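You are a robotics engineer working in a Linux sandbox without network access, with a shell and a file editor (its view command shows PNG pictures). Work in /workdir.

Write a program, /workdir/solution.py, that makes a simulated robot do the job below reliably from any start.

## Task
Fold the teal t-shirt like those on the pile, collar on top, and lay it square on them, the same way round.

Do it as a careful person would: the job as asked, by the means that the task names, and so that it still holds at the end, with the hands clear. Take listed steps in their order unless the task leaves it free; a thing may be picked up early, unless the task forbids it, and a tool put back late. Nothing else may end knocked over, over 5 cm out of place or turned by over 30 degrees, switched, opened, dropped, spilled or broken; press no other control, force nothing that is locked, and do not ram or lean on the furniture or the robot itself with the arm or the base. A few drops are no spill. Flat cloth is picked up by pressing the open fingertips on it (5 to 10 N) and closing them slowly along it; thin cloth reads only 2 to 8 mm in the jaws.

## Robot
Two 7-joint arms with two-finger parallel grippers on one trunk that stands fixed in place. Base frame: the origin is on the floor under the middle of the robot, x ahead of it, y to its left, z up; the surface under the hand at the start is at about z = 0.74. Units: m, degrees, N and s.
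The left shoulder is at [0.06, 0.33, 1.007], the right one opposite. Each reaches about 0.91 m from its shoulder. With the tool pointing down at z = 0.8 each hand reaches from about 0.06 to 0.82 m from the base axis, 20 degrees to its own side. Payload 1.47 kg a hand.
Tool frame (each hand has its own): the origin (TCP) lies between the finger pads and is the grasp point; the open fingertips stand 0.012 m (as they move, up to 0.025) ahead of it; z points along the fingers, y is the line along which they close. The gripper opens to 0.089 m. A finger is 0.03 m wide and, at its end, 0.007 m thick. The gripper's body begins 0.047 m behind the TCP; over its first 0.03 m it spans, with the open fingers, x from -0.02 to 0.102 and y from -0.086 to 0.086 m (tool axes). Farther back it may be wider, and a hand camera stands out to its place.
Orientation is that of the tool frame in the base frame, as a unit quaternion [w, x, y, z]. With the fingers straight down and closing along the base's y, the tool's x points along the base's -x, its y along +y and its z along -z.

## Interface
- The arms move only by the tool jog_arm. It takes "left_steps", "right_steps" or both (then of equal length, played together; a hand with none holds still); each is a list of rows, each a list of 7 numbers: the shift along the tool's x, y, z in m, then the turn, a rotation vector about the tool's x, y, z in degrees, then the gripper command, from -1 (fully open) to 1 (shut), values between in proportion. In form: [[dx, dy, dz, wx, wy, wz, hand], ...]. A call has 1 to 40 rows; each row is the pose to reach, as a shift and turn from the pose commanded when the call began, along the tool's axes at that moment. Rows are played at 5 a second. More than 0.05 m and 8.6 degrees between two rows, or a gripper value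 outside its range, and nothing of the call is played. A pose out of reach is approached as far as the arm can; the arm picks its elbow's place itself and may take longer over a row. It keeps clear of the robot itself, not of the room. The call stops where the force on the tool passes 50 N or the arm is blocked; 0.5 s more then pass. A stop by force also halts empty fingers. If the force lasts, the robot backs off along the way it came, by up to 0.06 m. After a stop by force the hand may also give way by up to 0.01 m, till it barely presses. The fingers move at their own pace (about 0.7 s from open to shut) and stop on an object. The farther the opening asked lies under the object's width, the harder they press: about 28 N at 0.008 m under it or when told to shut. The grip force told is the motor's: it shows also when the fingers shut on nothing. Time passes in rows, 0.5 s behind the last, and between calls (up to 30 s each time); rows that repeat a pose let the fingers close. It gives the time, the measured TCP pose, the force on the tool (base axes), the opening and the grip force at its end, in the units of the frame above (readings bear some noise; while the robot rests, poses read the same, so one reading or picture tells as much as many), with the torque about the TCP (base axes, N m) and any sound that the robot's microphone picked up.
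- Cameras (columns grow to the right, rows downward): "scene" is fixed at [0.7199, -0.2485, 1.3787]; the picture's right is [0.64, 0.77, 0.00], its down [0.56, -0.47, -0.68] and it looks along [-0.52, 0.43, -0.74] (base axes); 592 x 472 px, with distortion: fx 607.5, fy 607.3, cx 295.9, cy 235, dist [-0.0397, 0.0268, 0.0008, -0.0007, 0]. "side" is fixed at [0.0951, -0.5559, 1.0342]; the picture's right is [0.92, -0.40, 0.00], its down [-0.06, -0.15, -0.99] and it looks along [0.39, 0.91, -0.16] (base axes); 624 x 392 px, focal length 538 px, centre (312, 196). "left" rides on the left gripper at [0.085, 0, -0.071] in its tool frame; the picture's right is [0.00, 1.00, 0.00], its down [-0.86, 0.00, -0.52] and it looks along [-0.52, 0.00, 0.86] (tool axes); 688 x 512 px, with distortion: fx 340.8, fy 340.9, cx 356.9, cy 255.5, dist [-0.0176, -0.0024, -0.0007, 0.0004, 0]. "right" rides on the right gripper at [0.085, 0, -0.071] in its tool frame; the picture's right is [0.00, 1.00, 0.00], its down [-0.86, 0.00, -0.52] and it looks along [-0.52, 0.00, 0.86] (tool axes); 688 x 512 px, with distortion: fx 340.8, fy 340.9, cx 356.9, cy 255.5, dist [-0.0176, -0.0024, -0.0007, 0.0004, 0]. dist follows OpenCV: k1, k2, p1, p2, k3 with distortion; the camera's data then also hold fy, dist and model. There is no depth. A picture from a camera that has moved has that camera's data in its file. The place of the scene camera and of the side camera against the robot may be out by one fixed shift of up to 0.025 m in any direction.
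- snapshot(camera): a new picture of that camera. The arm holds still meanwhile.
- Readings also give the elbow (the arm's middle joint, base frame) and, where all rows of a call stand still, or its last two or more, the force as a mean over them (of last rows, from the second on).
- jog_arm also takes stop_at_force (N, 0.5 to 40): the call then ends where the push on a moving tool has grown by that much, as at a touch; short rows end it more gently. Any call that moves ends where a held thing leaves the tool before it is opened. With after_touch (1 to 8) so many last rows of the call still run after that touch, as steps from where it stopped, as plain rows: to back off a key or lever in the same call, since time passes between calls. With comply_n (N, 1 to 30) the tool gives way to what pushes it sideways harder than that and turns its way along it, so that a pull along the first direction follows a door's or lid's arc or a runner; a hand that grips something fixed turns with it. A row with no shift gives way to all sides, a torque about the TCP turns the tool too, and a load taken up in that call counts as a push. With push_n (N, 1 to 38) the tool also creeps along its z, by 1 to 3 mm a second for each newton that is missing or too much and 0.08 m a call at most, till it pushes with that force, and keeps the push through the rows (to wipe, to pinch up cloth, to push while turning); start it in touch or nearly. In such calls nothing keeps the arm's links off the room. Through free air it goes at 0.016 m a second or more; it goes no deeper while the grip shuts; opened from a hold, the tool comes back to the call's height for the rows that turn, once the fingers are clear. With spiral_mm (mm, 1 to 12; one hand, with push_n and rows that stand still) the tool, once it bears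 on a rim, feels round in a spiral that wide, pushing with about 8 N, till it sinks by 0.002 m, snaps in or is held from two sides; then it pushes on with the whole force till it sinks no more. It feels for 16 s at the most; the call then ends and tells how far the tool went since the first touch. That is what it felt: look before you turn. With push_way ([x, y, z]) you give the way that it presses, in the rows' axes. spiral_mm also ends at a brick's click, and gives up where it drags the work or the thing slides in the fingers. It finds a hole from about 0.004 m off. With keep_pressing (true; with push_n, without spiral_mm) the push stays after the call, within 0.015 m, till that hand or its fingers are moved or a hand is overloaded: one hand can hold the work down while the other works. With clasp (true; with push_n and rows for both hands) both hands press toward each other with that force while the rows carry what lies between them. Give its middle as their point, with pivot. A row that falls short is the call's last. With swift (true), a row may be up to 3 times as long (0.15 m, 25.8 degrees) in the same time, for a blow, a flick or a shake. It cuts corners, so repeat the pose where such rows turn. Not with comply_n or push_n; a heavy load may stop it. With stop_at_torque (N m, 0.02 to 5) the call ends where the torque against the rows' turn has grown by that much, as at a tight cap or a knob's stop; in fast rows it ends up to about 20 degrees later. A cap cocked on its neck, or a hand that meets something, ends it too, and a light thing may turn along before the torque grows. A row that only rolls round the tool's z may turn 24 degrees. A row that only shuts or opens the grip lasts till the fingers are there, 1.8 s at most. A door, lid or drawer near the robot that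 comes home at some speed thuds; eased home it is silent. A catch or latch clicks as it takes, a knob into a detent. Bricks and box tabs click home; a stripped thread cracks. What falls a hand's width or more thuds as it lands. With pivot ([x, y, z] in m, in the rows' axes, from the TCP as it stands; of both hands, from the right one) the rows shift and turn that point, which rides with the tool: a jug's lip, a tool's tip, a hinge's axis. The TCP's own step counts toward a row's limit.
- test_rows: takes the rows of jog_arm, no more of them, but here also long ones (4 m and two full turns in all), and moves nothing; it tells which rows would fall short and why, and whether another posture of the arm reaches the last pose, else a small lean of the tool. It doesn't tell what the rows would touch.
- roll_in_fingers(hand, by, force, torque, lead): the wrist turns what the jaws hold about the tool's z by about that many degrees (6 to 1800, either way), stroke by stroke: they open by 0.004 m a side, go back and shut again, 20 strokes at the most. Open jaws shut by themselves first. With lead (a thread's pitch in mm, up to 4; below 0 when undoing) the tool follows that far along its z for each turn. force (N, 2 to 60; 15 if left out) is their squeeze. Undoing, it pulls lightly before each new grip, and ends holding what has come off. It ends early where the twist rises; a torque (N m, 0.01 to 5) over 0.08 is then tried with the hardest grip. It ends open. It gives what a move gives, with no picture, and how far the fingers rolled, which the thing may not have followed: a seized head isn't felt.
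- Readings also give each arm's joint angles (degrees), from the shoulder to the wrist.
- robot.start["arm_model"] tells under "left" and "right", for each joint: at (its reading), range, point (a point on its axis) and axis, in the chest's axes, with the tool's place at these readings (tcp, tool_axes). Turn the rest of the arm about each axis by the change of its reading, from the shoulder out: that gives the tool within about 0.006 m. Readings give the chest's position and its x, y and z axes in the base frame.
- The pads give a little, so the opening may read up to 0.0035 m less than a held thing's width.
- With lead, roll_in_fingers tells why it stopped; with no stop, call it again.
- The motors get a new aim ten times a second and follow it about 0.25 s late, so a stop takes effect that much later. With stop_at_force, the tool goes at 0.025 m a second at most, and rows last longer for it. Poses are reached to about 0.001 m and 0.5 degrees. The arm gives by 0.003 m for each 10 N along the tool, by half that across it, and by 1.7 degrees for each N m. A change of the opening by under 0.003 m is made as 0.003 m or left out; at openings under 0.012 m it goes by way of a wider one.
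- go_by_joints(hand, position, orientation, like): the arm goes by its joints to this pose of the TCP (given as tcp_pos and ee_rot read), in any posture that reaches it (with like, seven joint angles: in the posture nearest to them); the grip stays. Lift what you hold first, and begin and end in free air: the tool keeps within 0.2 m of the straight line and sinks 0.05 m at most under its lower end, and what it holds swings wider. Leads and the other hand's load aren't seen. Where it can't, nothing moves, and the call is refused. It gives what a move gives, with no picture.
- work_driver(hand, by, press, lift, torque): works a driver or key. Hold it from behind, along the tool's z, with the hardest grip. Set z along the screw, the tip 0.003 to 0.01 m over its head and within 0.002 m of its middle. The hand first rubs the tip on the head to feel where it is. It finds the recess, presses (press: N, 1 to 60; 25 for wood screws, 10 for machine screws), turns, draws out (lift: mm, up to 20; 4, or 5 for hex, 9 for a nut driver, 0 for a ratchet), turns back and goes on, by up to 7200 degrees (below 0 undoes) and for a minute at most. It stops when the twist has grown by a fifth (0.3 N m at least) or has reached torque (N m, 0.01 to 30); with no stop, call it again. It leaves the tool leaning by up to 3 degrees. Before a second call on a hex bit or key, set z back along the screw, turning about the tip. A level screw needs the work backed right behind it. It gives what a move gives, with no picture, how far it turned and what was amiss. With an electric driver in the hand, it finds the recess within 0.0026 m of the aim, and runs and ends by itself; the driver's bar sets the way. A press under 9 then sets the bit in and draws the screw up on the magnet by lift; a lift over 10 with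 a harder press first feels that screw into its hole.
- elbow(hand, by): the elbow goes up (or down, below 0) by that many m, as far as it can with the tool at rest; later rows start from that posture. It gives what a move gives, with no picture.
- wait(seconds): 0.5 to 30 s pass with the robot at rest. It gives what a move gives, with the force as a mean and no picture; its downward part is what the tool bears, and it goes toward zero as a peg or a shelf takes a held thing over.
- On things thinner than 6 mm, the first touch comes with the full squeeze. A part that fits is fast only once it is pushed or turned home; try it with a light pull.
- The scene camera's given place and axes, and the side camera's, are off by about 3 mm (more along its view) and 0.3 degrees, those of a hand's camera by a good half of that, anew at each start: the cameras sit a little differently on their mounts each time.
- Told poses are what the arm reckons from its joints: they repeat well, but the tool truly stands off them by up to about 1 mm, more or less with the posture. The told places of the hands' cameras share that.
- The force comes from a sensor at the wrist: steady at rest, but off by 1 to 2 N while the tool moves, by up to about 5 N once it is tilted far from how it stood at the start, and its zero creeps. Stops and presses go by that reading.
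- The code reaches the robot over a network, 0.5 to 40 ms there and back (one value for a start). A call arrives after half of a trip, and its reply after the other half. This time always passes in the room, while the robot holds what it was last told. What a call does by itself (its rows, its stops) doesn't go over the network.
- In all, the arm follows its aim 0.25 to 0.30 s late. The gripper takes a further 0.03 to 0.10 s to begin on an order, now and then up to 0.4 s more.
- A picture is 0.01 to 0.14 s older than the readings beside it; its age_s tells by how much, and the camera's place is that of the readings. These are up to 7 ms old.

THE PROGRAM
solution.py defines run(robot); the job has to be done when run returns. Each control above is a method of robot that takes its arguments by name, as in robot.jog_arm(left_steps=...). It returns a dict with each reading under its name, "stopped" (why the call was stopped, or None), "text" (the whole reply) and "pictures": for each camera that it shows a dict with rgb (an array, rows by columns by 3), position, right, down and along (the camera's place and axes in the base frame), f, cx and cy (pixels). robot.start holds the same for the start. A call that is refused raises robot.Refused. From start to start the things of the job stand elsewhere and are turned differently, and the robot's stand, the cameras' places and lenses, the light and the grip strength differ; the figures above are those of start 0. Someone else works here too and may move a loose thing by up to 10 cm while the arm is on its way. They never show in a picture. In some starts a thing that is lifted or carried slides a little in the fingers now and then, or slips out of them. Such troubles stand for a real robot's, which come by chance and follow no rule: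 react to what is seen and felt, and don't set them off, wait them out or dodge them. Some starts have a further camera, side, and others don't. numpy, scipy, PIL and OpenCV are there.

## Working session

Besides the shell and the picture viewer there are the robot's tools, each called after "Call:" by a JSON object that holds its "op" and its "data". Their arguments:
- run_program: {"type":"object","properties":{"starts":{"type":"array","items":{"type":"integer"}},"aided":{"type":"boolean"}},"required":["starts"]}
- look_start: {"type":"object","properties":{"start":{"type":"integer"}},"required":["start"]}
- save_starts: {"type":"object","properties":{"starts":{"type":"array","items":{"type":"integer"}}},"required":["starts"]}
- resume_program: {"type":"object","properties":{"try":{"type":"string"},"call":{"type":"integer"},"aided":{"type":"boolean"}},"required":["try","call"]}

Start 0 reads:
clock: 0.0
left_tcp_pos: [0.4337, 0.1611, 1.0716]
left_ee_rot: [0.0, 0.0, 1.0, 0.0]
left_force: [0.0, 0.0, 0.0]
left_torque: [0.0, 0.0, 0.0]
left_opening: 0.0888
left_finger_force: 0.1
left_joint angles: [39.7, -13.8, -13.4, 113.7, -3.2, 79.8, -152.8]
left_elbow: [0.0522, 0.352, 1.3039]
right_tcp_pos: [0.3772, -0.1067, 1.079]
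right_ee_rot: [0.0, 0.001, 1.0, 0.0]
right_force: [0.0, 0.0, 0.0]
right_torque: [0.0, 0.0, 0.0]
right_opening: 0.0888
right_finger_force: 0.1
right_joint angles: [51.5, -18.1, -13.7, 116.4, -4.3, 81.3, -140.8]
right_elbow: [0.0432, -0.3712, 1.3012]
chest position: [-0.0, -0.0, 1.0072]
chest axes: [[1.0, -0.0004, 0.0], [0.0004, 1.0, 0.0], [0.0, 0.0, 1.0]]
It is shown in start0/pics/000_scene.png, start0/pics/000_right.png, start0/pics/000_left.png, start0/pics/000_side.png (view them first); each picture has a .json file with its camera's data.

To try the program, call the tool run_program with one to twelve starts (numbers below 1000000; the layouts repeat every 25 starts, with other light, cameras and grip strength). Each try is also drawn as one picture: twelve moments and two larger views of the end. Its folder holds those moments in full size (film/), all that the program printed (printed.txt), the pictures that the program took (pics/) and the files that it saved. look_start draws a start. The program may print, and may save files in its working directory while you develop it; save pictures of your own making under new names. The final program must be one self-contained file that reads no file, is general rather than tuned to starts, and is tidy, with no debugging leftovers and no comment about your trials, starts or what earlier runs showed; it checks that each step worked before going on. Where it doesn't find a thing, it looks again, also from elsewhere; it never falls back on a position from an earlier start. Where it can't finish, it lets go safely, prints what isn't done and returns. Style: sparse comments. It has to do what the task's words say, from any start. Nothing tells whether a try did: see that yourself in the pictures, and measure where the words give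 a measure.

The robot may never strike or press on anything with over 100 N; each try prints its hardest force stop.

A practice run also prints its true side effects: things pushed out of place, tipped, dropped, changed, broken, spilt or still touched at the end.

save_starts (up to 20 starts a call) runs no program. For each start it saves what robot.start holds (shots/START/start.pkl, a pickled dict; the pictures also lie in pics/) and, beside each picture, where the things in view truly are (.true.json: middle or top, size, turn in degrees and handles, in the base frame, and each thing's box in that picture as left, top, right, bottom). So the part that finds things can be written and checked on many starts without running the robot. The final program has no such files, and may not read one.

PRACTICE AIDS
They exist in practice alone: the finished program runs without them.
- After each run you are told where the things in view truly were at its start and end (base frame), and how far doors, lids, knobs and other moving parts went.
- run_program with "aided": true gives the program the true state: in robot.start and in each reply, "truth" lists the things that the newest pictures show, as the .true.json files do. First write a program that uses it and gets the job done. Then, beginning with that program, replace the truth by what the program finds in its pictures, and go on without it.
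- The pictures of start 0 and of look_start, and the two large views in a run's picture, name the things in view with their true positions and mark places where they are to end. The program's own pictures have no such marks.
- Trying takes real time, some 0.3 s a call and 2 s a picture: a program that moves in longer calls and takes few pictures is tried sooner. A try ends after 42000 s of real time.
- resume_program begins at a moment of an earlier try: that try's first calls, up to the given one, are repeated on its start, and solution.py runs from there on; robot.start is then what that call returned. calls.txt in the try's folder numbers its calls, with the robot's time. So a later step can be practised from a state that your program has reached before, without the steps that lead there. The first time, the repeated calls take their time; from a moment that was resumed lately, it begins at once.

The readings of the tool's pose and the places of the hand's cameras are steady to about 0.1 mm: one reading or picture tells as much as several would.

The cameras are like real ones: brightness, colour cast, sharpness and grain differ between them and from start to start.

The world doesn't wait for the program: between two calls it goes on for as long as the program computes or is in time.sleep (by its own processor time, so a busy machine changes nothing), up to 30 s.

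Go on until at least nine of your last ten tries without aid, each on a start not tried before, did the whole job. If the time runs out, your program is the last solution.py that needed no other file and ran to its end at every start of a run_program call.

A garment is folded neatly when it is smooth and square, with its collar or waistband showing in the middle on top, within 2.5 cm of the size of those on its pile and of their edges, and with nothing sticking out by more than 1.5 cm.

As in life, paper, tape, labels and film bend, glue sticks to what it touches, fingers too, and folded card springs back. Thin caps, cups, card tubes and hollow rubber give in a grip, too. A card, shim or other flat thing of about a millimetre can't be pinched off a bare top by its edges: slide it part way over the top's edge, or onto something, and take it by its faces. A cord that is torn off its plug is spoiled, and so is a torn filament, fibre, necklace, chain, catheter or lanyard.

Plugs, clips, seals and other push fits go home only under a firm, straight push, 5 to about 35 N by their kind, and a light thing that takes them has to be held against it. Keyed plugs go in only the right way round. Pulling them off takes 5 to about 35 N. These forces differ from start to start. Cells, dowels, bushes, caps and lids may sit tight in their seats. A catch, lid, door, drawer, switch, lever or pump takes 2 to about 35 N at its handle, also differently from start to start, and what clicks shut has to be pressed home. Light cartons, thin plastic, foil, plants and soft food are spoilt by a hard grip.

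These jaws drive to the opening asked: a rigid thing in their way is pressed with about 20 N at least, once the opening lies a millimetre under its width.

```bash
cd /workdir; ls -laR . | head -50; cat start0/pics/*.json; nproc; free -g; python3 -V
```

```text
.:
total 16
drwxr-xr-x  4 agent agent 4096 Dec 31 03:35 .
drwxr-xr-x 22 root  root  4096 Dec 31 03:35 ..
drwxr-xr-x  2 agent agent 4096 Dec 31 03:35 pics
drwxr-xr-x  3 agent agent 4096 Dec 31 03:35 start0

./pics:
total 8
drwxr-xr-x 2 agent agent 4096 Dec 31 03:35 .
drwxr-xr-x 4 agent agent 4096 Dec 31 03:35 ..

./start0:
total 12
drwxr-xr-x 3 agent agent 4096 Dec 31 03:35 .
drwxr-xr-x 4 agent agent 4096 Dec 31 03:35 ..
drwxr-xr-x 2 agent agent 4096 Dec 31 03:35 pics

./start0/pics:
total 1508
drwxr-xr-x 2 agent agent   4096 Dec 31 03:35 .
drwxr-xr-x 3 agent agent   4096 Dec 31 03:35 ..
-rw-r--r-- 1 agent agent    273 Jan  1  1970 000_left.json
-rw-r--r-- 1 agent agent 416497 Jan  1  1970 000_left.png
-rw-r--r-- 1 agent agent    276 Jan  1  1970 000_right.json
-rw-r--r-- 1 agent agent 410545 Jan  1  1970 000_right.png
-rw-r--r-- 1 agent agent    275 Jan  1  1970 000_scene.json
-rw-r--r-- 1 agent agent 357233 Jan  1  1970 000_scene.png
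-rw-r--r-- 1 agent agent    199 Jan  1  1970 000_side.json
-rw-r--r-- 1 agent agent 325162 Jan  1  1970 000_side.png
{"position": [0.348, 0.1601, 1.1427], "right": [0.0008, 1.0, 0.0005], "down": [0.8568, -0.001, 0.5158], "along": [0.5158, 0.0001, -0.8568], "f": 340.8, "cx": 356.9, "cy": 255.5, "fy": 340.9, "dist": [-0.0176, -0.0024, -0.0007, 0.0004, 0], "model": "radial", "age_s": 0.099}{"position": [0.2929, -0.1079, 1.1501], "right": [0.0015, 1.0, -0.0004], "down": [0.857, -0.0011, 0.5153], "along": [0.5153, -0.0012, -0.857], "f": 340.8, "cx": 356.9, "cy": 255.5, "fy": 340.9, "dist": [-0.0176, -0.0024, -0.0007, 0.0004, 0], "model": "radial", "age_s": 0.111}{"position": [0.7199, -0.2485, 1.3787], "right": [0.641, 0.7675, 0.0], "down": [0.565, -0.4718, -0.6769], "along": [-0.5196, 0.4339, -0.7361], "f": 607.5, "cx": 295.9, "cy": 235.0, "fy": 607.3, "dist": [-0.0397, 0.0268, 0.0008, -0.0007, 0], "model": "radial", "age_s": 0.129}{"position": [0.0951, -0.5559, 1.0342], "right": [0.9178, -0.3971, 0.0], "down": [-0.0642, -0.1483, -0.9868], "along": [0.3919, 0.9057, -0.1616], "f": 538.5, "cx": 312.0, "cy": 196.0, "age_s": 0.122}2
               total        used        free      shared  buff/cache   available
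Mem:               3           0           3           0           0           3
Swap:              0           0           0
Python 3.13.15
```

View /workdir/start0/pics/000_scene.png

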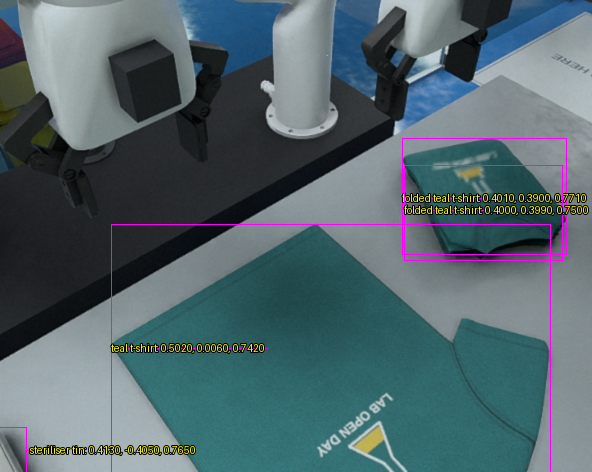

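View /workdir/start0/pics/000_right.png

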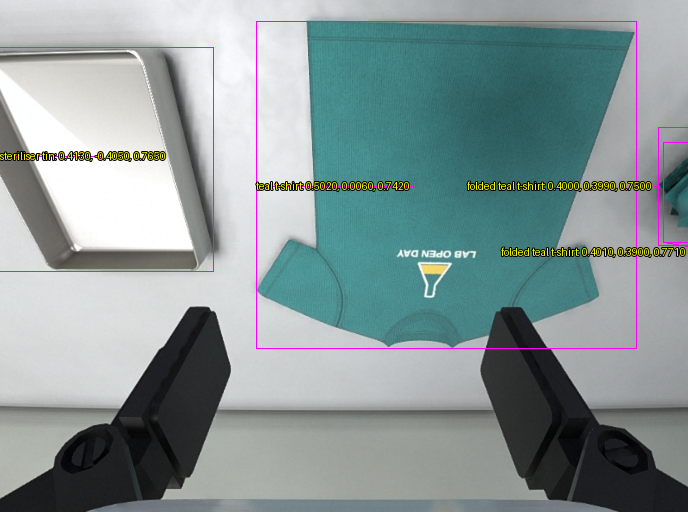

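View /workdir/start0/pics/000_left.png

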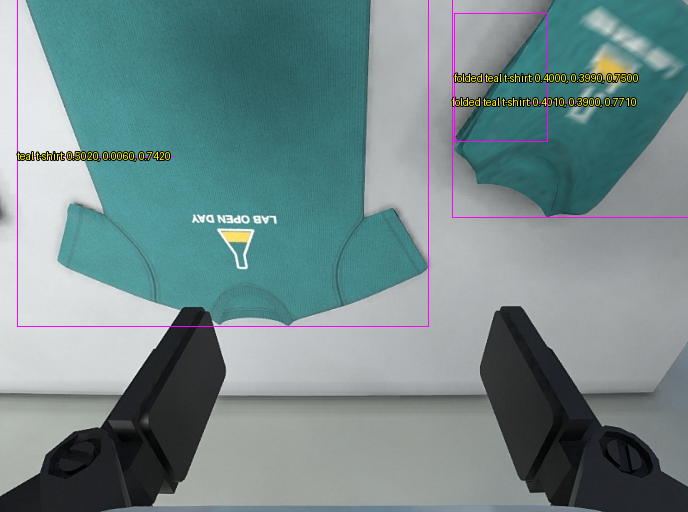

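View /workdir/start0/pics/000_side.png

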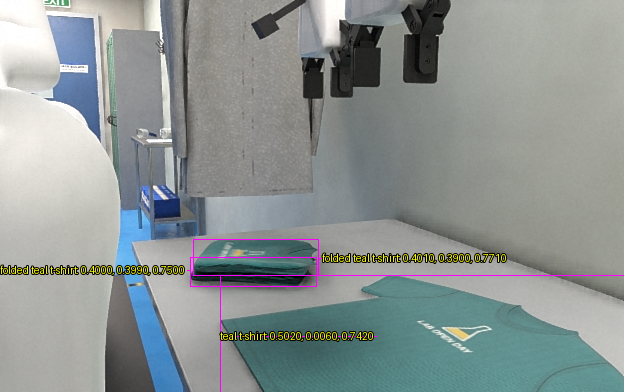

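Call:
{"op": "save_starts", "data": {"starts": [0,1,2,3,4,5,6,7,8,9,10,11,12,13,14,15,16,17,18,19]}}

```text
shots/0: start.pkl, pics/000_scene.true.json, pics/000_right.true.json, pics/000_left.true.json, pics/000_side.true.json
shots/1: start.pkl, pics/000_scene.true.json, pics/000_right.true.json, pics/000_left.true.json, pics/000_side.true.json
shots/2: start.pkl, pics/000_scene.true.json, pics/000_right.true.json, pics/000_left.true.json, pics/000_side.true.json
shots/3: start.pkl, pics/000_scene.true.json, pics/000_right.true.json, pics/000_left.true.json, pics/000_side.true.json
shots/4: start.pkl, pics/000_scene.true.json, pics/000_right.true.json, pics/000_left.true.json, pics/000_side.true.json
shots/5: start.pkl, pics/000_scene.true.json, pics/000_right.true.json, pics/000_left.true.json, pics/000_side.true.json
shots/6: start.pkl, pics/000_scene.true.json, pics/000_right.true.json, pics/000_left.true.json, pics/000_side.true.json
shots/7: start.pkl, pics/000_scene.true.json, pics/000_right.true.json, pics/000_left.true.json, pics/000_side.true.json
shots/8: start.pkl, pics/000_scene.true.json, pics/000_right.true.json, pics/000_left.true.json, pics/000_side.true.json
shots/9: start.pkl, pics/000_scene.true.json, pics/000_right.true.json, pics/000_left.true.json, pics/000_side.true.json
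shots/10: start.pkl, pics/000_scene.true.json, pics/000_right.true.json, pics/000_left.true.json, pics/000_side.true.json
shots/11: start.pkl, pics/000_scene.true.json, pics/000_right.true.json, pics/000_left.true.json, pics/000_side.true.json
shots/12: start.pkl, pics/000_scene.true.json, pics/000_right.true.json, pics/000_left.true.json, pics/000_side.true.json
shots/13: start.pkl, pics/000_scene.true.json, pics/000_right.true.json, pics/000_left.true.json, pics/000_side.true.json
shots/14: start.pkl, pics/000_scene.true.json, pics/000_right.true.json, pics/000_left.true.json, pics/000_side.true.json
shots/15: start.pkl, pics/000_scene.true.json, pics/000_right.true.json, pics/000_left.true.json, pics/000_side.true.json
shots/16: start.pkl, pics/000_scene.true.json, pics/000_right.true.json, pics/000_left.true.json, pics/000_side.true.json
shots/17: start.pkl, pics/000_scene.true.json, pics/000_right.true.json, pics/000_left.true.json, pics/000_side.true.json
shots/18: start.pkl, pics/000_scene.true.json, pics/000_right.true.json, pics/000_left.true.json, pics/000_side.true.json
shots/19: start.pkl, pics/000_scene.true.json, pics/000_right.true.json, pics/000_left.true.json, pics/000_side.true.json
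```

Call:
{"op": "save_starts", "data": {"starts": [20,21,22,23,24]}}

```text
shots/20: start.pkl, pics/000_scene.true.json, pics/000_right.true.json, pics/000_left.true.json, pics/000_side.true.json
shots/21: start.pkl, pics/000_scene.true.json, pics/000_right.true.json, pics/000_left.true.json, pics/000_side.true.json
shots/22: start.pkl, pics/000_scene.true.json, pics/000_right.true.json, pics/000_left.true.json, pics/000_side.true.json
shots/23: start.pkl, pics/000_scene.true.json, pics/000_right.true.json, pics/000_left.true.json, pics/000_side.true.json
shots/24: start.pkl, pics/000_scene.true.json, pics/000_right.true.json, pics/000_left.true.json, pics/000_side.true.json
```

```bash
cd /workdir; ls shots/0 shots/0/pics; cat shots/0/pics/000_right.true.json; echo; python3 -c "
import pickle,numpy as np
d=pickle.load(open('shots/0/start.pkl','rb'))
for k,v in d.items():
    if k=='pictures':
        for c,p in v.items(): print(c,{a:(b if a!='rgb' else b.shape) for a,b in p.items()})
    else: print(k,':',v)
"; pip list 2>/dev/null
```

```text
shots/0:
pics
start.pkl

shots/0/pics:
000_left.json
000_left.png
000_left.true.json
000_right.json
000_right.png
000_right.true.json
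000_scene.json
000_scene.png
000_scene.true.json
000_side.json
000_side.png
000_side.true.json
{"time_s": 0.0, "things": [{"name": "teal t-shirt", "centre": [0.502, 0.006, 0.742], "corners": [[0.267, -0.156, 0.742], [0.611, -0.249, 0.743], [0.622, 0.255, 0.743], [0.274, 0.177, 0.742]], "top_z": 0.749, "own_corners": [[0.274, 0.177, 0.742], [0.267, -0.156, 0.742], [0.611, -0.249, 0.743], [0.622, 0.255, 0.743]], "lies_open": 1.0, "neck": [0.705, 0.001, 0.742], "box": [256, 21, 636, 348]}, {"name": "folded teal t-shirt", "centre": [0.401, 0.39, 0.771], "size": [0.189, 0.229, 0.021], "yaw": -115.0, "tilt": 0, "foot_top_z": [0.761, 0.782], "box": [663, 142, 721, 242]}, {"name": "folded teal t-shirt", "centre": [0.4, 0.399, 0.75], "size": [0.189, 0.229, 0.021], "yaw": -117.0, "tilt": 0, "foot_top_z": [0.738, 0.762], "box": [658, 127, 721, 245]}, {"name": "steriliser tin", "centre": [0.413, -0.405, 0.765], "size": [0.2, 0.245, 0.05], "yaw": -90.0, "tilt": 0, "foot_top_z": [0.74, 0.79], "box": [-7, 47, 213, 271]}]}
stopped : None
text : clock: 0.0
left_tcp_pos: [0.4337, 0.1611, 1.0716]
left_ee_rot: [0.0, 0.0, 1.0, 0.0]
left_force: [0.0, 0.0, 0.0]
left_torque: [0.0, 0.0, 0.0]
left_opening: 0.0888
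left_finger_force: 0.1
left_joint angles: [39.7, -13.8, -13.4, 113.7, -3.2, 79.8, -152.8]
left_elbow: [0.0522, 0.352, 1.3039]
right_tcp_pos: [0.3772, -0.1067, 1.079]
right_ee_rot: [0.0, 0.001, 1.0, 0.0]
right_force: [0.0, 0.0, 0.0]
right_torque: [0.0, 0.0, 0.0]
right_opening: 0.0888
right_finger_force: 0.1
right_joint angles: [51.5, -18.1, -13.7, 116.4, -4.3, 81.3, -140.8]
right_elbow: [0.0432, -0.3712, 1.3012]
chest position: [-0.0, -0.0, 1.0072]
chest axes: [[1.0, -0.0004, 0.0], [0.0004, 1.0, 0.0], [0.0, 0.0, 1.0]]
clock : 0.0
left_tcp_pos : [0.4337, 0.1611, 1.0716]
left_ee_rot : [0.0, 0.0, 1.0, 0.0]
left_force : [0.0, 0.0, 0.0]
left_torque : [0.0, 0.0, 0.0]
left_opening : 0.0888
left_finger_force : 0.1
left_joint angles : [39.7, -13.8, -13.4, 113.7, -3.2, 79.8, -152.8]
left_elbow : [0.0522, 0.352, 1.3039]
right_tcp_pos : [0.3772, -0.1067, 1.079]
right_ee_rot : [0.0, 0.001, 1.0, 0.0]
right_force : [0.0, 0.0, 0.0]
right_torque : [0.0, 0.0, 0.0]
right_opening : 0.0888
right_finger_force : 0.1
right_joint angles : [51.5, -18.1, -13.7, 116.4, -4.3, 81.3, -140.8]
right_elbow : [0.0432, -0.3712, 1.3012]
chest position : [-0.0, -0.0, 1.0072]
chest axes : [[1.0, -0.0004, 0.0], [0.0004, 1.0, 0.0], [0.0, 0.0, 1.0]]
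scene {'position': array([ 0.7199, -0.2485,  1.3787]), 'right': array([0.641 , 0.7675, 0.    ]), 'down': array([ 0.565 , -0.4718, -0.6769]), 'along': array([-0.5196,  0.4339, -0.7361]), 'f': 607.5, 'cx': 295.9, 'cy': 235.0, 'fy': 607.3, 'dist': array([-0.0397,  0.0268,  0.0008, -0.0007,  0.    ]), 'model': 'radial', 'age_s': 0.129, 'rgb': (472, 592, 3)}
right {'position': array([ 0.2929, -0.1079,  1.1501]), 'right': array([ 1.5e-03,  1.0e+00, -4.0e-04]), 'down': array([ 0.857 , -0.0011,  0.5153]), 'along': array([ 0.5153, -0.0012, -0.857 ]), 'f': 340.8, 'cx': 356.9, 'cy': 255.5, 'fy': 340.9, 'dist': array([-0.0176, -0.0024, -0.0007,  0.0004,  0.    ]), 'model': 'radial', 'age_s': 0.111, 'rgb': (512, 688, 3)}
left {'position': array([0.348 , 0.1601, 1.1427]), 'right': array([8.e-04, 1.e+00, 5.e-04]), 'down': array([ 0.8568, -0.001 ,  0.5158]), 'along': array([ 5.158e-01,  1.000e-04, -8.568e-01]), 'f': 340.8, 'cx': 356.9, 'cy': 255.5, 'fy': 340.9, 'dist': array([-0.0176, -0.0024, -0.0007,  0.0004,  0.    ]), 'model': 'radial', 'age_s': 0.099, 'rgb': (512, 688, 3)}
side {'position': array([ 0.0951, -0.5559,  1.0342]), 'right': array([ 0.9178, -0.3971,  0.    ]), 'down': array([-0.0642, -0.1483, -0.9868]), 'along': array([ 0.3919,  0.9057, -0.1616]), 'f': 538.5, 'cx': 312.0, 'cy': 196.0, 'age_s': 0.122, 'rgb': (392, 624, 3)}
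arm_model : {'left': {'at': [39.69, -13.77, -13.44, 113.72, -3.25, 79.75, -152.8], 'range': [[-175.0, 175.0], [-116.0, 118.0], [-175.0, 175.0], [-3.0, 181.0], [-175.0, 175.0], [-95.0, 178.0], [-175.0, 175.0]], 'point': [[0.06, 0.33, 0.0], [0.06, 0.33, 0.0], [0.0063, 0.3745, 0.2846], [0.0523, 0.3523, 0.2967], [0.3663, 0.1958, 0.3116], [0.3663, 0.1958, 0.3116], [0.4338, 0.1611, 0.2145]], 'axis': [[0.0, 0.0, -1.0], [0.6387, 0.7695, 0.0], [0.1831, -0.152, -0.9713], [0.4475, 0.8926, -0.0553], [-0.8751, 0.4498, 0.1788], [0.4572, 0.8894, 0.0004], [0.0006, -0.0008, 1.0]], 'slides': [False, False, False, False, False, False, False], 'tcp': [0.4337, 0.1612, 0.0647], 'tool_axes': [[-1.0, 0.0, 0.0006], [0.0, 1.0, 0.0008], [-0.0006, 0.0008, -1.0]]}, 'right': {'at': [51.54, -18.13, -13.72, 116.38, -4.27, 81.32, -140.84], 'range': [[-175.0, 175.0], [-116.0, 118.0], [-175.0, 175.0], [-3.0, 181.0], [-175.0, 175.0], [-95.0, 178.0], [-175.0, 175.0]], 'point': [[0.06, -0.33, 0.0], [0.06, -0.33, 0.0], [0.0033, -0.4014, 0.2784], [0.0432, -0.3712, 0.2943], [0.3185, -0.1546, 0.3189], [0.3185, -0.1546, 0.3189], [0.3774, -0.1067, 0.2218]], 'axis': [[0.0, 0.0, 1.0], [-0.7831, 0.622, 0.0], [-0.1936, -0.2437, 0.9503], [-0.6206, 0.7807, 0.0738], [0.7668, 0.6238, -0.1514], [-0.6311, 0.7757, 0.0002], [-0.0006, -0.0002, -1.0]], 'slides': [False, False, False, False, False, False, False], 'tcp': [0.3773, -0.1067, 0.072], 'tool_axes': [[-1.0, 0.0006, 0.0006], [0.0006, 1.0, -0.0002], [-0.0006, -0.0002, -1.0]]}}
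```

```bash
cd /workdir; python3 -c "
import json,glob,pickle
for s in range(25):
    seen={}
    for f in glob.glob(f'shots/{s}/pics/*.true.json'):
        d=json.load(open(f))
        if isinstance(d,dict): d=d.get('things',d)
        for t in d:
            t={k:v for k,v in t.items() if 'box' not in k}
            seen[json.dumps(t)]=1
    st=pickle.load(open(f'shots/{s}/start.pkl','rb'))
    print(s,list(st['pictures']), st['left_tcp_pos'],st['right_tcp_pos'], st['chest position'])
    for k in seen: print('   ',k)
"
```

```text
0 ['scene', 'right', 'left', 'side'] [0.4337, 0.1611, 1.0716] [0.3772, -0.1067, 1.079] [-0.0, -0.0, 1.0072]
    {"name": "teal t-shirt", "centre": [0.502, 0.006, 0.742], "corners": [[0.267, -0.156, 0.742], [0.611, -0.249, 0.743], [0.622, 0.255, 0.743], [0.274, 0.177, 0.742]], "top_z": 0.749, "own_corners": [[0.274, 0.177, 0.742], [0.267, -0.156, 0.742], [0.611, -0.249, 0.743], [0.622, 0.255, 0.743]], "lies_open": 1.0, "neck": [0.705, 0.001, 0.742]}
    {"name": "folded teal t-shirt", "centre": [0.401, 0.39, 0.771], "size": [0.189, 0.229, 0.021], "yaw": -115.0, "tilt": 0, "foot_top_z": [0.761, 0.782]}
    {"name": "folded teal t-shirt", "centre": [0.4, 0.399, 0.75], "size": [0.189, 0.229, 0.021], "yaw": -117.0, "tilt": 0, "foot_top_z": [0.738, 0.762]}
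    {"name": "steriliser tin", "centre": [0.413, -0.405, 0.765], "size": [0.2, 0.245, 0.05], "yaw": -90.0, "tilt": 0, "foot_top_z": [0.74, 0.79]}
1 ['scene', 'right', 'left', 'side'] [0.413, 0.209, 1.0722] [0.6005, -0.2234, 0.9876] [0.0002, -0.0, 1.007]
    {"name": "teal t-shirt", "centre": [0.495, -0.017, 0.742], "corners": [[0.27, -0.192, 0.742], [0.619, -0.265, 0.742], [0.599, 0.239, 0.743], [0.257, 0.141, 0.742]], "top_z": 0.751, "own_corners": [[0.257, 0.141, 0.742], [0.27, -0.192, 0.742], [0.619, -0.265, 0.742], [0.599, 0.239, 0.743]], "lies_open": 1.0, "neck": [0.698, -0.009, 0.742]}
    {"name": "steriliser tin", "centre": [0.413, -0.405, 0.765], "size": [0.2, 0.245, 0.05], "yaw": -90.0, "tilt": 0, "foot_top_z": [0.74, 0.79]}
    {"name": "folded teal t-shirt", "centre": [0.483, 0.467, 0.771], "size": [0.189, 0.229, 0.021], "yaw": -79.0, "tilt": 0, "foot_top_z": [0.761, 0.782]}
    {"name": "folded teal t-shirt", "centre": [0.482, 0.477, 0.75], "size": [0.189, 0.229, 0.021], "yaw": -81.0, "tilt": 0, "foot_top_z": [0.738, 0.762]}
2 ['scene', 'right', 'left', 'side'] [0.4059, 0.222, 1.061] [0.4217, -0.1906, 1.0063] [0.0001, 0.0001, 1.0072]
    {"name": "teal t-shirt", "centre": [0.443, 0.012, 0.742], "corners": [[0.217, -0.162, 0.742], [0.565, -0.237, 0.743], [0.55, 0.268, 0.743], [0.207, 0.171, 0.742]], "top_z": 0.748, "own_corners": [[0.207, 0.171, 0.742], [0.217, -0.162, 0.742], [0.565, -0.237, 0.743], [0.55, 0.268, 0.743]], "lies_open": 1.0, "neck": [0.646, 0.018, 0.742]}
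    {"name": "steriliser tin", "centre": [0.413, -0.405, 0.765], "size": [0.2, 0.245, 0.05], "yaw": -90.0, "tilt": 0, "foot_top_z": [0.74, 0.79]}
    {"name": "folded teal t-shirt", "centre": [0.475, 0.408, 0.771], "size": [0.189, 0.229, 0.021], "yaw": -73.0, "tilt": 0, "foot_top_z": [0.761, 0.782]}
    {"name": "folded teal t-shirt", "centre": [0.473, 0.415, 0.75], "size": [0.189, 0.229, 0.021], "yaw": -75.0, "tilt": 0, "foot_top_z": [0.738, 0.762]}
3 ['scene', 'right', 'left', 'side'] [0.4279, 0.1756, 1.0606] [0.4411, -0.1409, 1.0263] [0.0, 0.0001, 1.007]
    {"name": "teal t-shirt", "centre": [0.462, -0.003, 0.742], "corners": [[0.237, -0.178, 0.742], [0.586, -0.251, 0.743], [0.565, 0.252, 0.743], [0.225, 0.155, 0.742]], "top_z": 0.752, "own_corners": [[0.225, 0.155, 0.742], [0.237, -0.178, 0.742], [0.586, -0.251, 0.743], [0.565, 0.252, 0.743]], "lies_open": 1.0, "neck": [0.665, 0.005, 0.742]}
    {"name": "steriliser tin", "centre": [0.413, -0.405, 0.765], "size": [0.2, 0.245, 0.05], "yaw": -90.0, "tilt": 0, "foot_top_z": [0.74, 0.79]}
    {"name": "folded teal t-shirt", "centre": [0.417, 0.463, 0.771], "size": [0.189, 0.229, 0.021], "yaw": -108.0, "tilt": 0, "foot_top_z": [0.761, 0.782]}
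    {"name": "folded teal t-shirt", "centre": [0.415, 0.468, 0.75], "size": [0.189, 0.229, 0.021], "yaw": -111.0, "tilt": 0, "foot_top_z": [0.738, 0.762]}
4 ['scene', 'right', 'left', 'side'] [0.4347, 0.1597, 1.057] [0.4265, -0.1802, 1.0488] [0.0003, -0.0, 1.0069]
    {"name": "teal t-shirt", "centre": [0.431, 0.027, 0.742], "corners": [[0.2, -0.14, 0.742], [0.547, -0.225, 0.743], [0.545, 0.279, 0.743], [0.199, 0.193, 0.742]], "top_z": 0.749, "own_corners": [[0.199, 0.193, 0.742], [0.2, -0.14, 0.742], [0.547, -0.225, 0.743], [0.545, 0.279, 0.743]], "lies_open": 1.0, "neck": [0.634, 0.027, 0.742]}
    {"name": "steriliser tin", "centre": [0.413, -0.405, 0.765], "size": [0.2, 0.245, 0.05], "yaw": -90.0, "tilt": 0, "foot_top_z": [0.74, 0.79]}
    {"name": "folded teal t-shirt", "centre": [0.538, 0.421, 0.771], "size": [0.189, 0.229, 0.021], "yaw": -85.0, "tilt": 0, "foot_top_z": [0.761, 0.782]}
    {"name": "folded teal t-shirt", "centre": [0.539, 0.427, 0.75], "size": [0.189, 0.229, 0.021], "yaw": -88.0, "tilt": 0, "foot_top_z": [0.738, 0.762]}
5 ['scene', 'right', 'left', 'side'] [0.4742, 0.4309, 1.0003] [0.4789, -0.1015, 1.0457] [-0.0001, 0.0002, 1.0071]
    {"name": "teal t-shirt", "centre": [0.468, 0.104, 0.742], "corners": [[0.253, -0.082, 0.742], [0.605, -0.137, 0.743], [0.56, 0.366, 0.743], [0.223, 0.249, 0.742]], "top_z": 0.748, "own_corners": [[0.223, 0.249, 0.742], [0.253, -0.082, 0.742], [0.605, -0.137, 0.743], [0.56, 0.366, 0.743]], "lies_open": 1.0, "neck": [0.67, 0.123, 0.742]}
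    {"name": "folded teal t-shirt", "centre": [0.559, 0.553, 0.771], "size": [0.189, 0.229, 0.021], "yaw": -117.0, "tilt": 0, "foot_top_z": [0.761, 0.782]}
    {"name": "folded teal t-shirt", "centre": [0.557, 0.562, 0.75], "size": [0.189, 0.229, 0.021], "yaw": -120.0, "tilt": 0, "foot_top_z": [0.738, 0.762]}
    {"name": "steriliser tin", "centre": [0.413, -0.305, 0.765], "size": [0.2, 0.245, 0.05], "yaw": -90.0, "tilt": 0, "foot_top_z": [0.74, 0.79]}
6 ['scene', 'right', 'left', 'side'] [0.4485, 0.1136, 0.9781] [0.3887, -0.252, 1.0825] [-0.0001, -0.0, 1.0072]
    {"name": "teal t-shirt", "centre": [0.507, -0.084, 0.742], "corners": [[0.281, -0.258, 0.742], [0.629, -0.333, 0.743], [0.613, 0.172, 0.743], [0.271, 0.075, 0.742]], "top_z": 0.749, "own_corners": [[0.271, 0.075, 0.742], [0.281, -0.258, 0.742], [0.629, -0.333, 0.743], [0.613, 0.172, 0.743]], "lies_open": 1.0, "neck": [0.71, -0.078, 0.742]}
    {"name": "folded teal t-shirt", "centre": [0.444, 0.34, 0.771], "size": [0.189, 0.229, 0.021], "yaw": -121.0, "tilt": 0, "foot_top_z": [0.761, 0.782]}
    {"name": "folded teal t-shirt", "centre": [0.442, 0.348, 0.75], "size": [0.189, 0.229, 0.021], "yaw": -123.0, "tilt": 0, "foot_top_z": [0.738, 0.762]}
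    {"name": "steriliser tin", "centre": [0.413, -0.505, 0.765], "size": [0.2, 0.245, 0.05], "yaw": -90.0, "tilt": 0, "foot_top_z": [0.74, 0.79]}
7 ['scene', 'right', 'left', 'side'] [0.4225, 0.1889, 1.0689] [0.4337, -0.1608, 1.0378] [0.0, 0.0001, 1.0069]
    {"name": "teal t-shirt", "centre": [0.498, 0.025, 0.742], "corners": [[0.593, -0.235, 0.743], [0.632, 0.268, 0.743], [0.28, 0.209, 0.742], [0.254, -0.123, 0.742]], "top_z": 0.748, "own_corners": [[0.28, 0.209, 0.742], [0.254, -0.123, 0.742], [0.593, -0.235, 0.743], [0.632, 0.268, 0.743]], "lies_open": 1.0, "neck": [0.7, 0.01, 0.742]}
    {"name": "steriliser tin", "centre": [0.413, -0.405, 0.765], "size": [0.2, 0.245, 0.05], "yaw": -90.0, "tilt": 0, "foot_top_z": [0.74, 0.79]}
    {"name": "folded teal t-shirt", "centre": [0.53, 0.422, 0.771], "size": [0.189, 0.229, 0.021], "yaw": -104.0, "tilt": 0, "foot_top_z": [0.761, 0.782]}
    {"name": "folded teal t-shirt", "centre": [0.528, 0.424, 0.75], "size": [0.189, 0.229, 0.021], "yaw": -106.0, "tilt": 0, "foot_top_z": [0.738, 0.762]}
8 ['scene', 'right', 'left', 'side'] [0.4287, 0.1742, 1.036] [0.4447, -0.126, 1.0332] [-0.0, -0.0001, 1.0069]
    {"name": "teal t-shirt", "centre": [0.49, 0.007, 0.742], "corners": [[0.56, -0.261, 0.743], [0.645, 0.236, 0.743], [0.29, 0.21, 0.742], [0.234, -0.119, 0.742]], "top_z": 0.75, "own_corners": [[0.29, 0.21, 0.742], [0.234, -0.119, 0.742], [0.56, -0.261, 0.743], [0.645, 0.236, 0.743]], "lies_open": 1.0, "neck": [0.69, -0.027, 0.742]}
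    {"name": "folded teal t-shirt", "centre": [0.449, 0.454, 0.771], "size": [0.189, 0.229, 0.021], "yaw": -86.0, "tilt": 0, "foot_top_z": [0.761, 0.782]}
    {"name": "steriliser tin", "centre": [0.413, -0.405, 0.765], "size": [0.2, 0.245, 0.05], "yaw": -90.0, "tilt": 0, "foot_top_z": [0.74, 0.79]}
    {"name": "folded teal t-shirt", "centre": [0.449, 0.46, 0.75], "size": [0.189, 0.229, 0.021], "yaw": -88.0, "tilt": 0, "foot_top_z": [0.738, 0.762]}
9 ['scene', 'right', 'left', 'side'] [0.4412, 0.1394, 1.0522] [0.3865, -0.2546, 1.0825] [0.0002, 0.0002, 1.0069]
    {"name": "teal t-shirt", "centre": [0.536, -0.105, 0.742], "corners": [[0.63, -0.365, 0.743], [0.671, 0.137, 0.743], [0.319, 0.08, 0.742], [0.292, -0.252, 0.742]], "top_z": 0.748, "own_corners": [[0.319, 0.08, 0.742], [0.292, -0.252, 0.742], [0.63, -0.365, 0.743], [0.671, 0.137, 0.743]], "lies_open": 1.0, "neck": [0.738, -0.121, 0.742]}
    {"name": "folded teal t-shirt", "centre": [0.422, 0.32, 0.771], "size": [0.189, 0.229, 0.021], "yaw": -88.0, "tilt": 0, "foot_top_z": [0.761, 0.782]}
    {"name": "folded teal t-shirt", "centre": [0.42, 0.324, 0.75], "size": [0.189, 0.229, 0.021], "yaw": -90.0, "tilt": 0, "foot_top_z": [0.738, 0.762]}
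    {"name": "steriliser tin", "centre": [0.463, -0.505, 0.765], "size": [0.2, 0.245, 0.05], "yaw": -90.0, "tilt": 0, "foot_top_z": [0.74, 0.79]}
10 ['scene', 'right', 'left', 'side'] [0.4113, 0.2123, 1.0702] [0.4311, -0.1681, 1.0386] [-0.0002, -0.0001, 1.007]
    {"name": "teal t-shirt", "centre": [0.486, 0.007, 0.742], "corners": [[0.284, -0.194, 0.742], [0.639, -0.224, 0.743], [0.559, 0.274, 0.743], [0.231, 0.135, 0.742]], "top_z": 0.749, "own_corners": [[0.231, 0.135, 0.742], [0.284, -0.194, 0.742], [0.639, -0.224, 0.743], [0.559, 0.274, 0.743]], "lies_open": 1.0, "neck": [0.686, 0.039, 0.742]}
    {"name": "steriliser tin", "centre": [0.413, -0.405, 0.765], "size": [0.2, 0.245, 0.05], "yaw": -90.0, "tilt": 0, "foot_top_z": [0.74, 0.79]}
    {"name": "folded teal t-shirt", "centre": [0.492, 0.434, 0.771], "size": [0.189, 0.229, 0.021], "yaw": -113.0, "tilt": 0, "foot_top_z": [0.761, 0.782]}
    {"name": "folded teal t-shirt", "centre": [0.491, 0.443, 0.75], "size": [0.189, 0.229, 0.021], "yaw": -116.0, "tilt": 0, "foot_top_z": [0.738, 0.762]}
11 ['scene', 'right', 'left', 'side'] [0.4582, 0.402, 0.9946] [0.3871, -0.0613, 1.0709] [0.0, -0.0, 1.007]
    {"name": "teal t-shirt", "centre": [0.467, 0.108, 0.742], "corners": [[0.254, -0.082, 0.742], [0.607, -0.131, 0.743], [0.555, 0.37, 0.743], [0.22, 0.249, 0.742]], "top_z": 0.748, "own_corners": [[0.22, 0.249, 0.742], [0.254, -0.082, 0.742], [0.607, -0.131, 0.743], [0.555, 0.37, 0.743]], "lies_open": 1.0, "neck": [0.669, 0.128, 0.742]}
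    {"name": "folded teal t-shirt", "centre": [0.373, 0.534, 0.771], "size": [0.189, 0.229, 0.021], "yaw": -97.0, "tilt": 0, "foot_top_z": [0.761, 0.782]}
    {"name": "folded teal t-shirt", "centre": [0.371, 0.532, 0.75], "size": [0.189, 0.229, 0.021], "yaw": -100.0, "tilt": 0, "foot_top_z": [0.738, 0.762]}
    {"name": "steriliser tin", "centre": [0.413, -0.305, 0.765], "size": [0.2, 0.245, 0.05], "yaw": -90.0, "tilt": 0, "foot_top_z": [0.74, 0.79]}
12 ['scene', 'right', 'left', 'side'] [0.3859, 0.067, 1.0808] [0.4573, -0.3184, 1.0299] [0.0, -0.0, 1.007]
    {"name": "teal t-shirt", "centre": [0.524, -0.123, 0.742], "corners": [[0.289, -0.285, 0.742], [0.633, -0.378, 0.743], [0.644, 0.126, 0.743], [0.296, 0.048, 0.742]], "top_z": 0.748, "own_corners": [[0.296, 0.048, 0.742], [0.289, -0.285, 0.742], [0.633, -0.378, 0.743], [0.644, 0.126, 0.743]], "lies_open": 1.0, "neck": [0.727, -0.128, 0.742]}
    {"name": "steriliser tin", "centre": [0.463, -0.505, 0.765], "size": [0.2, 0.245, 0.05], "yaw": -90.0, "tilt": 0, "foot_top_z": [0.74, 0.79]}
13 ['scene', 'right', 'left', 'side'] [0.4305, 0.1693, 1.0299] [0.3734, -0.1174, 1.0738] [0.0001, -0.0, 1.007]
    {"name": "teal t-shirt", "centre": [0.509, -0.03, 0.742], "corners": [[0.28, -0.2, 0.742], [0.628, -0.28, 0.743], [0.619, 0.224, 0.743], [0.275, 0.132, 0.742]], "top_z": 0.748, "own_corners": [[0.275, 0.132, 0.742], [0.28, -0.2, 0.742], [0.628, -0.28, 0.743], [0.619, 0.224, 0.743]], "lies_open": 1.0, "neck": [0.712, -0.027, 0.742]}
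    {"name": "folded teal t-shirt", "centre": [0.518, 0.41, 0.771], "size": [0.189, 0.229, 0.021], "yaw": -110.0, "tilt": 0, "foot_top_z": [0.761, 0.782]}
    {"name": "folded teal t-shirt", "centre": [0.516, 0.417, 0.75], "size": [0.189, 0.229, 0.021], "yaw": -112.0, "tilt": 0, "foot_top_z": [0.738, 0.762]}
    {"name": "steriliser tin", "centre": [0.413, -0.405, 0.765], "size": [0.2, 0.245, 0.05], "yaw": -90.0, "tilt": 0, "foot_top_z": [0.74, 0.79]}
14 ['scene', 'right', 'left', 'side'] [0.4443, 0.1289, 0.9961] [0.3941, -0.243, 1.0687] [-0.0, 0.0001, 1.0069]
    {"name": "teal t-shirt", "centre": [0.515, -0.078, 0.742], "corners": [[0.312, -0.278, 0.742], [0.667, -0.31, 0.743], [0.59, 0.189, 0.743], [0.261, 0.051, 0.742]], "top_z": 0.749, "own_corners": [[0.261, 0.051, 0.742], [0.312, -0.278, 0.742], [0.667, -0.31, 0.743], [0.59, 0.189, 0.743]], "lies_open": 1.0, "neck": [0.716, -0.047, 0.742]}
    {"name": "folded teal t-shirt", "centre": [0.443, 0.321, 0.771], "size": [0.189, 0.229, 0.021], "yaw": -105.0, "tilt": 0, "foot_top_z": [0.761, 0.782]}
    {"name": "folded teal t-shirt", "centre": [0.441, 0.324, 0.75], "size": [0.189, 0.229, 0.021], "yaw": -108.0, "tilt": 0, "foot_top_z": [0.738, 0.762]}
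    {"name": "steriliser tin", "centre": [0.413, -0.505, 0.765], "size": [0.2, 0.245, 0.05], "yaw": -90.0, "tilt": 0, "foot_top_z": [0.74, 0.79]}
15 ['scene', 'right', 'left', 'side'] [0.4206, 0.1929, 1.0352] [0.4243, -0.1828, 1.0773] [0.0001, 0.0, 1.0072]
    {"name": "teal t-shirt", "centre": [0.491, -0.002, 0.742], "corners": [[0.274, -0.186, 0.742], [0.626, -0.244, 0.742], [0.585, 0.259, 0.743], [0.247, 0.145, 0.742]], "top_z": 0.749, "own_corners": [[0.247, 0.145, 0.742], [0.274, -0.186, 0.742], [0.626, -0.244, 0.742], [0.585, 0.259, 0.743]], "lies_open": 1.0, "neck": [0.693, 0.015, 0.742]}
    {"name": "folded teal t-shirt", "centre": [0.511, 0.43, 0.771], "size": [0.189, 0.229, 0.021], "yaw": -87.0, "tilt": 0, "foot_top_z": [0.761, 0.782]}
    {"name": "folded teal t-shirt", "centre": [0.51, 0.434, 0.75], "size": [0.189, 0.229, 0.021], "yaw": -89.0, "tilt": 0, "foot_top_z": [0.738, 0.762]}
    {"name": "steriliser tin", "centre": [0.413, -0.405, 0.765], "size": [0.2, 0.245, 0.05], "yaw": -90.0, "tilt": 0, "foot_top_z": [0.74, 0.79]}
16 ['scene', 'right', 'left', 'side'] [0.458, 0.2748, 1.0279] [0.3756, -0.1108, 1.071] [0.0001, -0.0001, 1.0069]
    {"name": "teal t-shirt", "centre": [0.494, 0.012, 0.742], "corners": [[0.567, -0.256, 0.743], [0.648, 0.242, 0.743], [0.292, 0.213, 0.742], [0.239, -0.115, 0.742]], "top_z": 0.748, "own_corners": [[0.292, 0.213, 0.742], [0.239, -0.115, 0.742], [0.567, -0.256, 0.743], [0.648, 0.242, 0.743]], "lies_open": 1.0, "neck": [0.694, -0.021, 0.742]}
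    {"name": "folded teal t-shirt", "centre": [0.508, 0.411, 0.771], "size": [0.189, 0.229, 0.021], "yaw": -98.0, "tilt": 0, "foot_top_z": [0.761, 0.782]}
    {"name": "folded teal t-shirt", "centre": [0.506, 0.409, 0.75], "size": [0.189, 0.229, 0.021], "yaw": -101.0, "tilt": 0, "foot_top_z": [0.738, 0.762]}
    {"name": "steriliser tin", "centre": [0.413, -0.405, 0.765], "size": [0.2, 0.245, 0.05], "yaw": -90.0, "tilt": 0, "foot_top_z": [0.74, 0.79]}
17 ['scene', 'right', 'left', 'side'] [0.4187, 0.1975, 1.0144] [0.4936, -0.2108, 0.9751] [0.0001, -0.0001, 1.007]
    {"name": "teal t-shirt", "centre": [0.501, -0.014, 0.742], "corners": [[0.279, -0.192, 0.742], [0.629, -0.26, 0.743], [0.602, 0.244, 0.743], [0.261, 0.14, 0.742]], "top_z": 0.749, "own_corners": [[0.261, 0.14, 0.742], [0.279, -0.192, 0.742], [0.629, -0.26, 0.743], [0.602, 0.244, 0.743]], "lies_open": 1.0, "neck": [0.704, -0.003, 0.742]}
    {"name": "steriliser tin", "centre": [0.413, -0.405, 0.765], "size": [0.2, 0.245, 0.05], "yaw": -90.0, "tilt": 0, "foot_top_z": [0.74, 0.79]}
    {"name": "folded teal t-shirt", "centre": [0.472, 0.483, 0.771], "size": [0.189, 0.229, 0.021], "yaw": -99.0, "tilt": 0, "foot_top_z": [0.761, 0.782]}
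    {"name": "folded teal t-shirt", "centre": [0.47, 0.482, 0.75], "size": [0.189, 0.229, 0.021], "yaw": -102.0, "tilt": 0, "foot_top_z": [0.738, 0.762]}
18 ['scene', 'right', 'left', 'side'] [0.5444, 0.3, 0.9812] [0.4504, -0.1084, 1.0383] [-0.0002, 0.0001, 1.007]
    {"name": "teal t-shirt", "centre": [0.456, 0.045, 0.742], "corners": [[0.226, -0.123, 0.742], [0.573, -0.206, 0.743], [0.569, 0.298, 0.743], [0.223, 0.21, 0.742]], "top_z": 0.748, "own_corners": [[0.223, 0.21, 0.742], [0.226, -0.123, 0.742], [0.573, -0.206, 0.743], [0.569, 0.298, 0.743]], "lies_open": 1.0, "neck": [0.659, 0.046, 0.742]}
    {"name": "folded teal t-shirt", "centre": [0.471, 0.528, 0.771], "size": [0.189, 0.229, 0.021], "yaw": -100.0, "tilt": 0, "foot_top_z": [0.761, 0.782]}
    {"name": "folded teal t-shirt", "centre": [0.47, 0.527, 0.75], "size": [0.189, 0.229, 0.021], "yaw": -103.0, "tilt": 0, "foot_top_z": [0.738, 0.762]}
    {"name": "steriliser tin", "centre": [0.413, -0.355, 0.765], "size": [0.2, 0.245, 0.05], "yaw": -90.0, "tilt": 0, "foot_top_z": [0.74, 0.79]}
19 ['scene', 'right', 'left', 'side'] [0.465, 0.1975, 0.972] [0.4152, -0.2034, 1.0189] [-0.0001, -0.0, 1.007]
    {"name": "teal t-shirt", "centre": [0.482, 0.039, 0.742], "corners": [[0.253, -0.131, 0.742], [0.6, -0.212, 0.743], [0.593, 0.293, 0.743], [0.248, 0.202, 0.742]], "top_z": 0.748, "own_corners": [[0.248, 0.202, 0.742], [0.253, -0.131, 0.742], [0.6, -0.212, 0.743], [0.593, 0.293, 0.743]], "lies_open": 1.0, "neck": [0.685, 0.042, 0.742]}
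    {"name": "folded teal t-shirt", "centre": [0.409, 0.446, 0.771], "size": [0.189, 0.229, 0.021], "yaw": -70.0, "tilt": 0, "foot_top_z": [0.761, 0.782]}
    {"name": "steriliser tin", "centre": [0.413, -0.405, 0.765], "size": [0.2, 0.245, 0.05], "yaw": -90.0, "tilt": 0, "foot_top_z": [0.74, 0.79]}
    {"name": "folded teal t-shirt", "centre": [0.406, 0.451, 0.75], "size": [0.189, 0.229, 0.021], "yaw": -73.0, "tilt": 0, "foot_top_z": [0.738, 0.762]}
20 ['scene', 'right', 'left', 'side'] [0.4081, 0.2165, 1.0472] [0.4314, -0.1683, 1.0503] [-0.0001, 0.0, 1.0069]
    {"name": "teal t-shirt", "centre": [0.468, -0.003, 0.742], "corners": [[0.572, -0.26, 0.743], [0.593, 0.244, 0.743], [0.244, 0.173, 0.742], [0.23, -0.16, 0.742]], "top_z": 0.749, "own_corners": [[0.244, 0.173, 0.742], [0.23, -0.16, 0.742], [0.572, -0.26, 0.743], [0.593, 0.244, 0.743]], "lies_open": 1.0, "neck": [0.671, -0.012, 0.742]}
    {"name": "folded teal t-shirt", "centre": [0.556, 0.397, 0.771], "size": [0.189, 0.229, 0.021], "yaw": -71.0, "tilt": 0, "foot_top_z": [0.761, 0.782]}
    {"name": "folded teal t-shirt", "centre": [0.554, 0.403, 0.75], "size": [0.189, 0.229, 0.021], "yaw": -73.0, "tilt": 0, "foot_top_z": [0.738, 0.762]}
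    {"name": "steriliser tin", "centre": [0.413, -0.405, 0.765], "size": [0.2, 0.245, 0.05], "yaw": -90.0, "tilt": 0, "foot_top_z": [0.74, 0.79]}
21 ['scene', 'right', 'left', 'side'] [0.43, 0.1723, 0.9976] [0.4402, -0.1423, 1.0233] [-0.0001, -0.0001, 1.0068]
    {"name": "teal t-shirt", "centre": [0.504, 0.041, 0.742], "corners": [[0.61, -0.215, 0.742], [0.627, 0.289, 0.743], [0.278, 0.215, 0.742], [0.267, -0.118, 0.742]], "top_z": 0.748, "own_corners": [[0.278, 0.215, 0.742], [0.267, -0.118, 0.742], [0.61, -0.215, 0.742], [0.627, 0.289, 0.743]], "lies_open": 1.0, "neck": [0.707, 0.034, 0.742]}
    {"name": "folded teal t-shirt", "centre": [0.511, 0.407, 0.771], "size": [0.189, 0.229, 0.021], "yaw": -79.0, "tilt": 0, "foot_top_z": [0.761, 0.782]}
    {"name": "folded teal t-shirt", "centre": [0.511, 0.416, 0.75], "size": [0.189, 0.229, 0.021], "yaw": -82.0, "tilt": 0, "foot_top_z": [0.738, 0.762]}
    {"name": "steriliser tin", "centre": [0.413, -0.405, 0.765], "size": [0.2, 0.245, 0.05], "yaw": -90.0, "tilt": 0, "foot_top_z": [0.74, 0.79]}
22 ['scene', 'right', 'left', 'side'] [0.4759, 0.243, 1.0038] [0.3758, -0.1121, 1.0691] [-0.0001, 0.0, 1.0071]
    {"name": "teal t-shirt", "centre": [0.517, 0.025, 0.742], "corners": [[0.286, -0.142, 0.742], [0.633, -0.227, 0.743], [0.631, 0.277, 0.743], [0.285, 0.191, 0.742]], "top_z": 0.749, "own_corners": [[0.285, 0.191, 0.742], [0.286, -0.142, 0.742], [0.633, -0.227, 0.743], [0.631, 0.277, 0.743]], "lies_open": 1.0, "neck": [0.72, 0.025, 0.742]}
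    {"name": "folded teal t-shirt", "centre": [0.419, 0.438, 0.771], "size": [0.189, 0.229, 0.021], "yaw": -99.0, "tilt": 0, "foot_top_z": [0.761, 0.782]}
    {"name": "folded teal t-shirt", "centre": [0.418, 0.436, 0.75], "size": [0.189, 0.229, 0.021], "yaw": -102.0, "tilt": 0, "foot_top_z": [0.738, 0.762]}
    {"name": "steriliser tin", "centre": [0.413, -0.405, 0.765], "size": [0.2, 0.245, 0.05], "yaw": -90.0, "tilt": 0, "foot_top_z": [0.74, 0.79]}
23 ['scene', 'right', 'left', 'side'] [0.4443, 0.1291, 1.0286] [0.4086, -0.2157, 1.0616] [-0.0, 0.0001, 1.007]
    {"name": "teal t-shirt", "centre": [0.437, -0.004, 0.742], "corners": [[0.205, -0.17, 0.742], [0.551, -0.257, 0.743], [0.552, 0.248, 0.743], [0.206, 0.163, 0.742]], "top_z": 0.748, "own_corners": [[0.206, 0.163, 0.742], [0.205, -0.17, 0.742], [0.551, -0.257, 0.743], [0.552, 0.248, 0.743]], "lies_open": 1.0, "neck": [0.64, -0.005, 0.742]}
    {"name": "folded teal t-shirt", "centre": [0.541, 0.367, 0.771], "size": [0.189, 0.229, 0.021], "yaw": -85.0, "tilt": 0, "foot_top_z": [0.761, 0.782]}
    {"name": "folded teal t-shirt", "centre": [0.541, 0.373, 0.75], "size": [0.189, 0.229, 0.021], "yaw": -87.0, "tilt": 0, "foot_top_z": [0.738, 0.762]}
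    {"name": "steriliser tin", "centre": [0.413, -0.455, 0.765], "size": [0.2, 0.245, 0.05], "yaw": -90.0, "tilt": 0, "foot_top_z": [0.74, 0.79]}
24 ['scene', 'right', 'left', 'side'] [0.4171, 0.2008, 1.0735] [0.418, -0.1977, 1.0158] [-0.0002, 0.0001, 1.007]
    {"name": "teal t-shirt", "centre": [0.505, 0.031, 0.742], "corners": [[0.597, -0.23, 0.743], [0.641, 0.273, 0.743], [0.289, 0.217, 0.742], [0.26, -0.114, 0.742]], "top_z": 0.748, "own_corners": [[0.289, 0.217, 0.742], [0.26, -0.114, 0.742], [0.597, -0.23, 0.743], [0.641, 0.273, 0.743]], "lies_open": 1.0, "neck": [0.707, 0.013, 0.742]}
    {"name": "steriliser tin", "centre": [0.463, -0.405, 0.765], "size": [0.2, 0.245, 0.05], "yaw": -90.0, "tilt": 0, "foot_top_z": [0.74, 0.79]}
    {"name": "folded teal t-shirt", "centre": [0.446, 0.473, 0.771], "size": [0.189, 0.229, 0.021], "yaw": -65.0, "tilt": 0, "foot_top_z": [0.761, 0.782]}
    {"name": "folded teal t-shirt", "centre": [0.443, 0.473, 0.75], "size": [0.189, 0.229, 0.021], "yaw": -67.0, "tilt": 0, "foot_top_z": [0.738, 0.762]}
```

```bash
cd /workdir; mkdir -p my; python3 -c "
import pickle,numpy as np,cv2
for cam in ['scene','left','side','right']:
    ims=[]
    for s in range(25):
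        d=pickle.load(open(f'shots/{s}/start.pkl','rb'))
        im=cv2.resize(d['pictures'][cam]['rgb'],(380,290),interpolation=cv2.INTER_AREA)
        im=np.ascontiguousarray(im[:,:,::-1]); cv2.putText(im,str(s),(5,25),0,0.8,(0,0,255),2)
        ims.append(im)
    cv2.imwrite(f'my/all_{cam}.png',np.vstack([np.hstack(ims[i*5:i*5+5]) for i in range(5)]))
"; python3 -c "import numpy,scipy,cv2;print(numpy.__version__,scipy.__version__,cv2.__version__)"; which gcc g++ cc; python3 -c "import matplotlib"; python3 -c "import mujoco"
```

```text
2.3.5 1.16.1 4.12.0which: no gcc in (/usr/local/sbin:/usr/local/bin:/usr/sbin:/usr/bin:/sbin:/bin)
which: no g++ in (/usr/local/sbin:/usr/local/bin:/usr/sbin:/usr/bin:/sbin:/bin)
which: no cc in (/usr/local/sbin:/usr/local/bin:/usr/sbin:/usr/bin:/sbin:/bin)
Traceback (most recent call last):
  File "<string>", line 1, in <module>
    import matplotlib
ModuleNotFoundError: No module named 'matplotlib'
```

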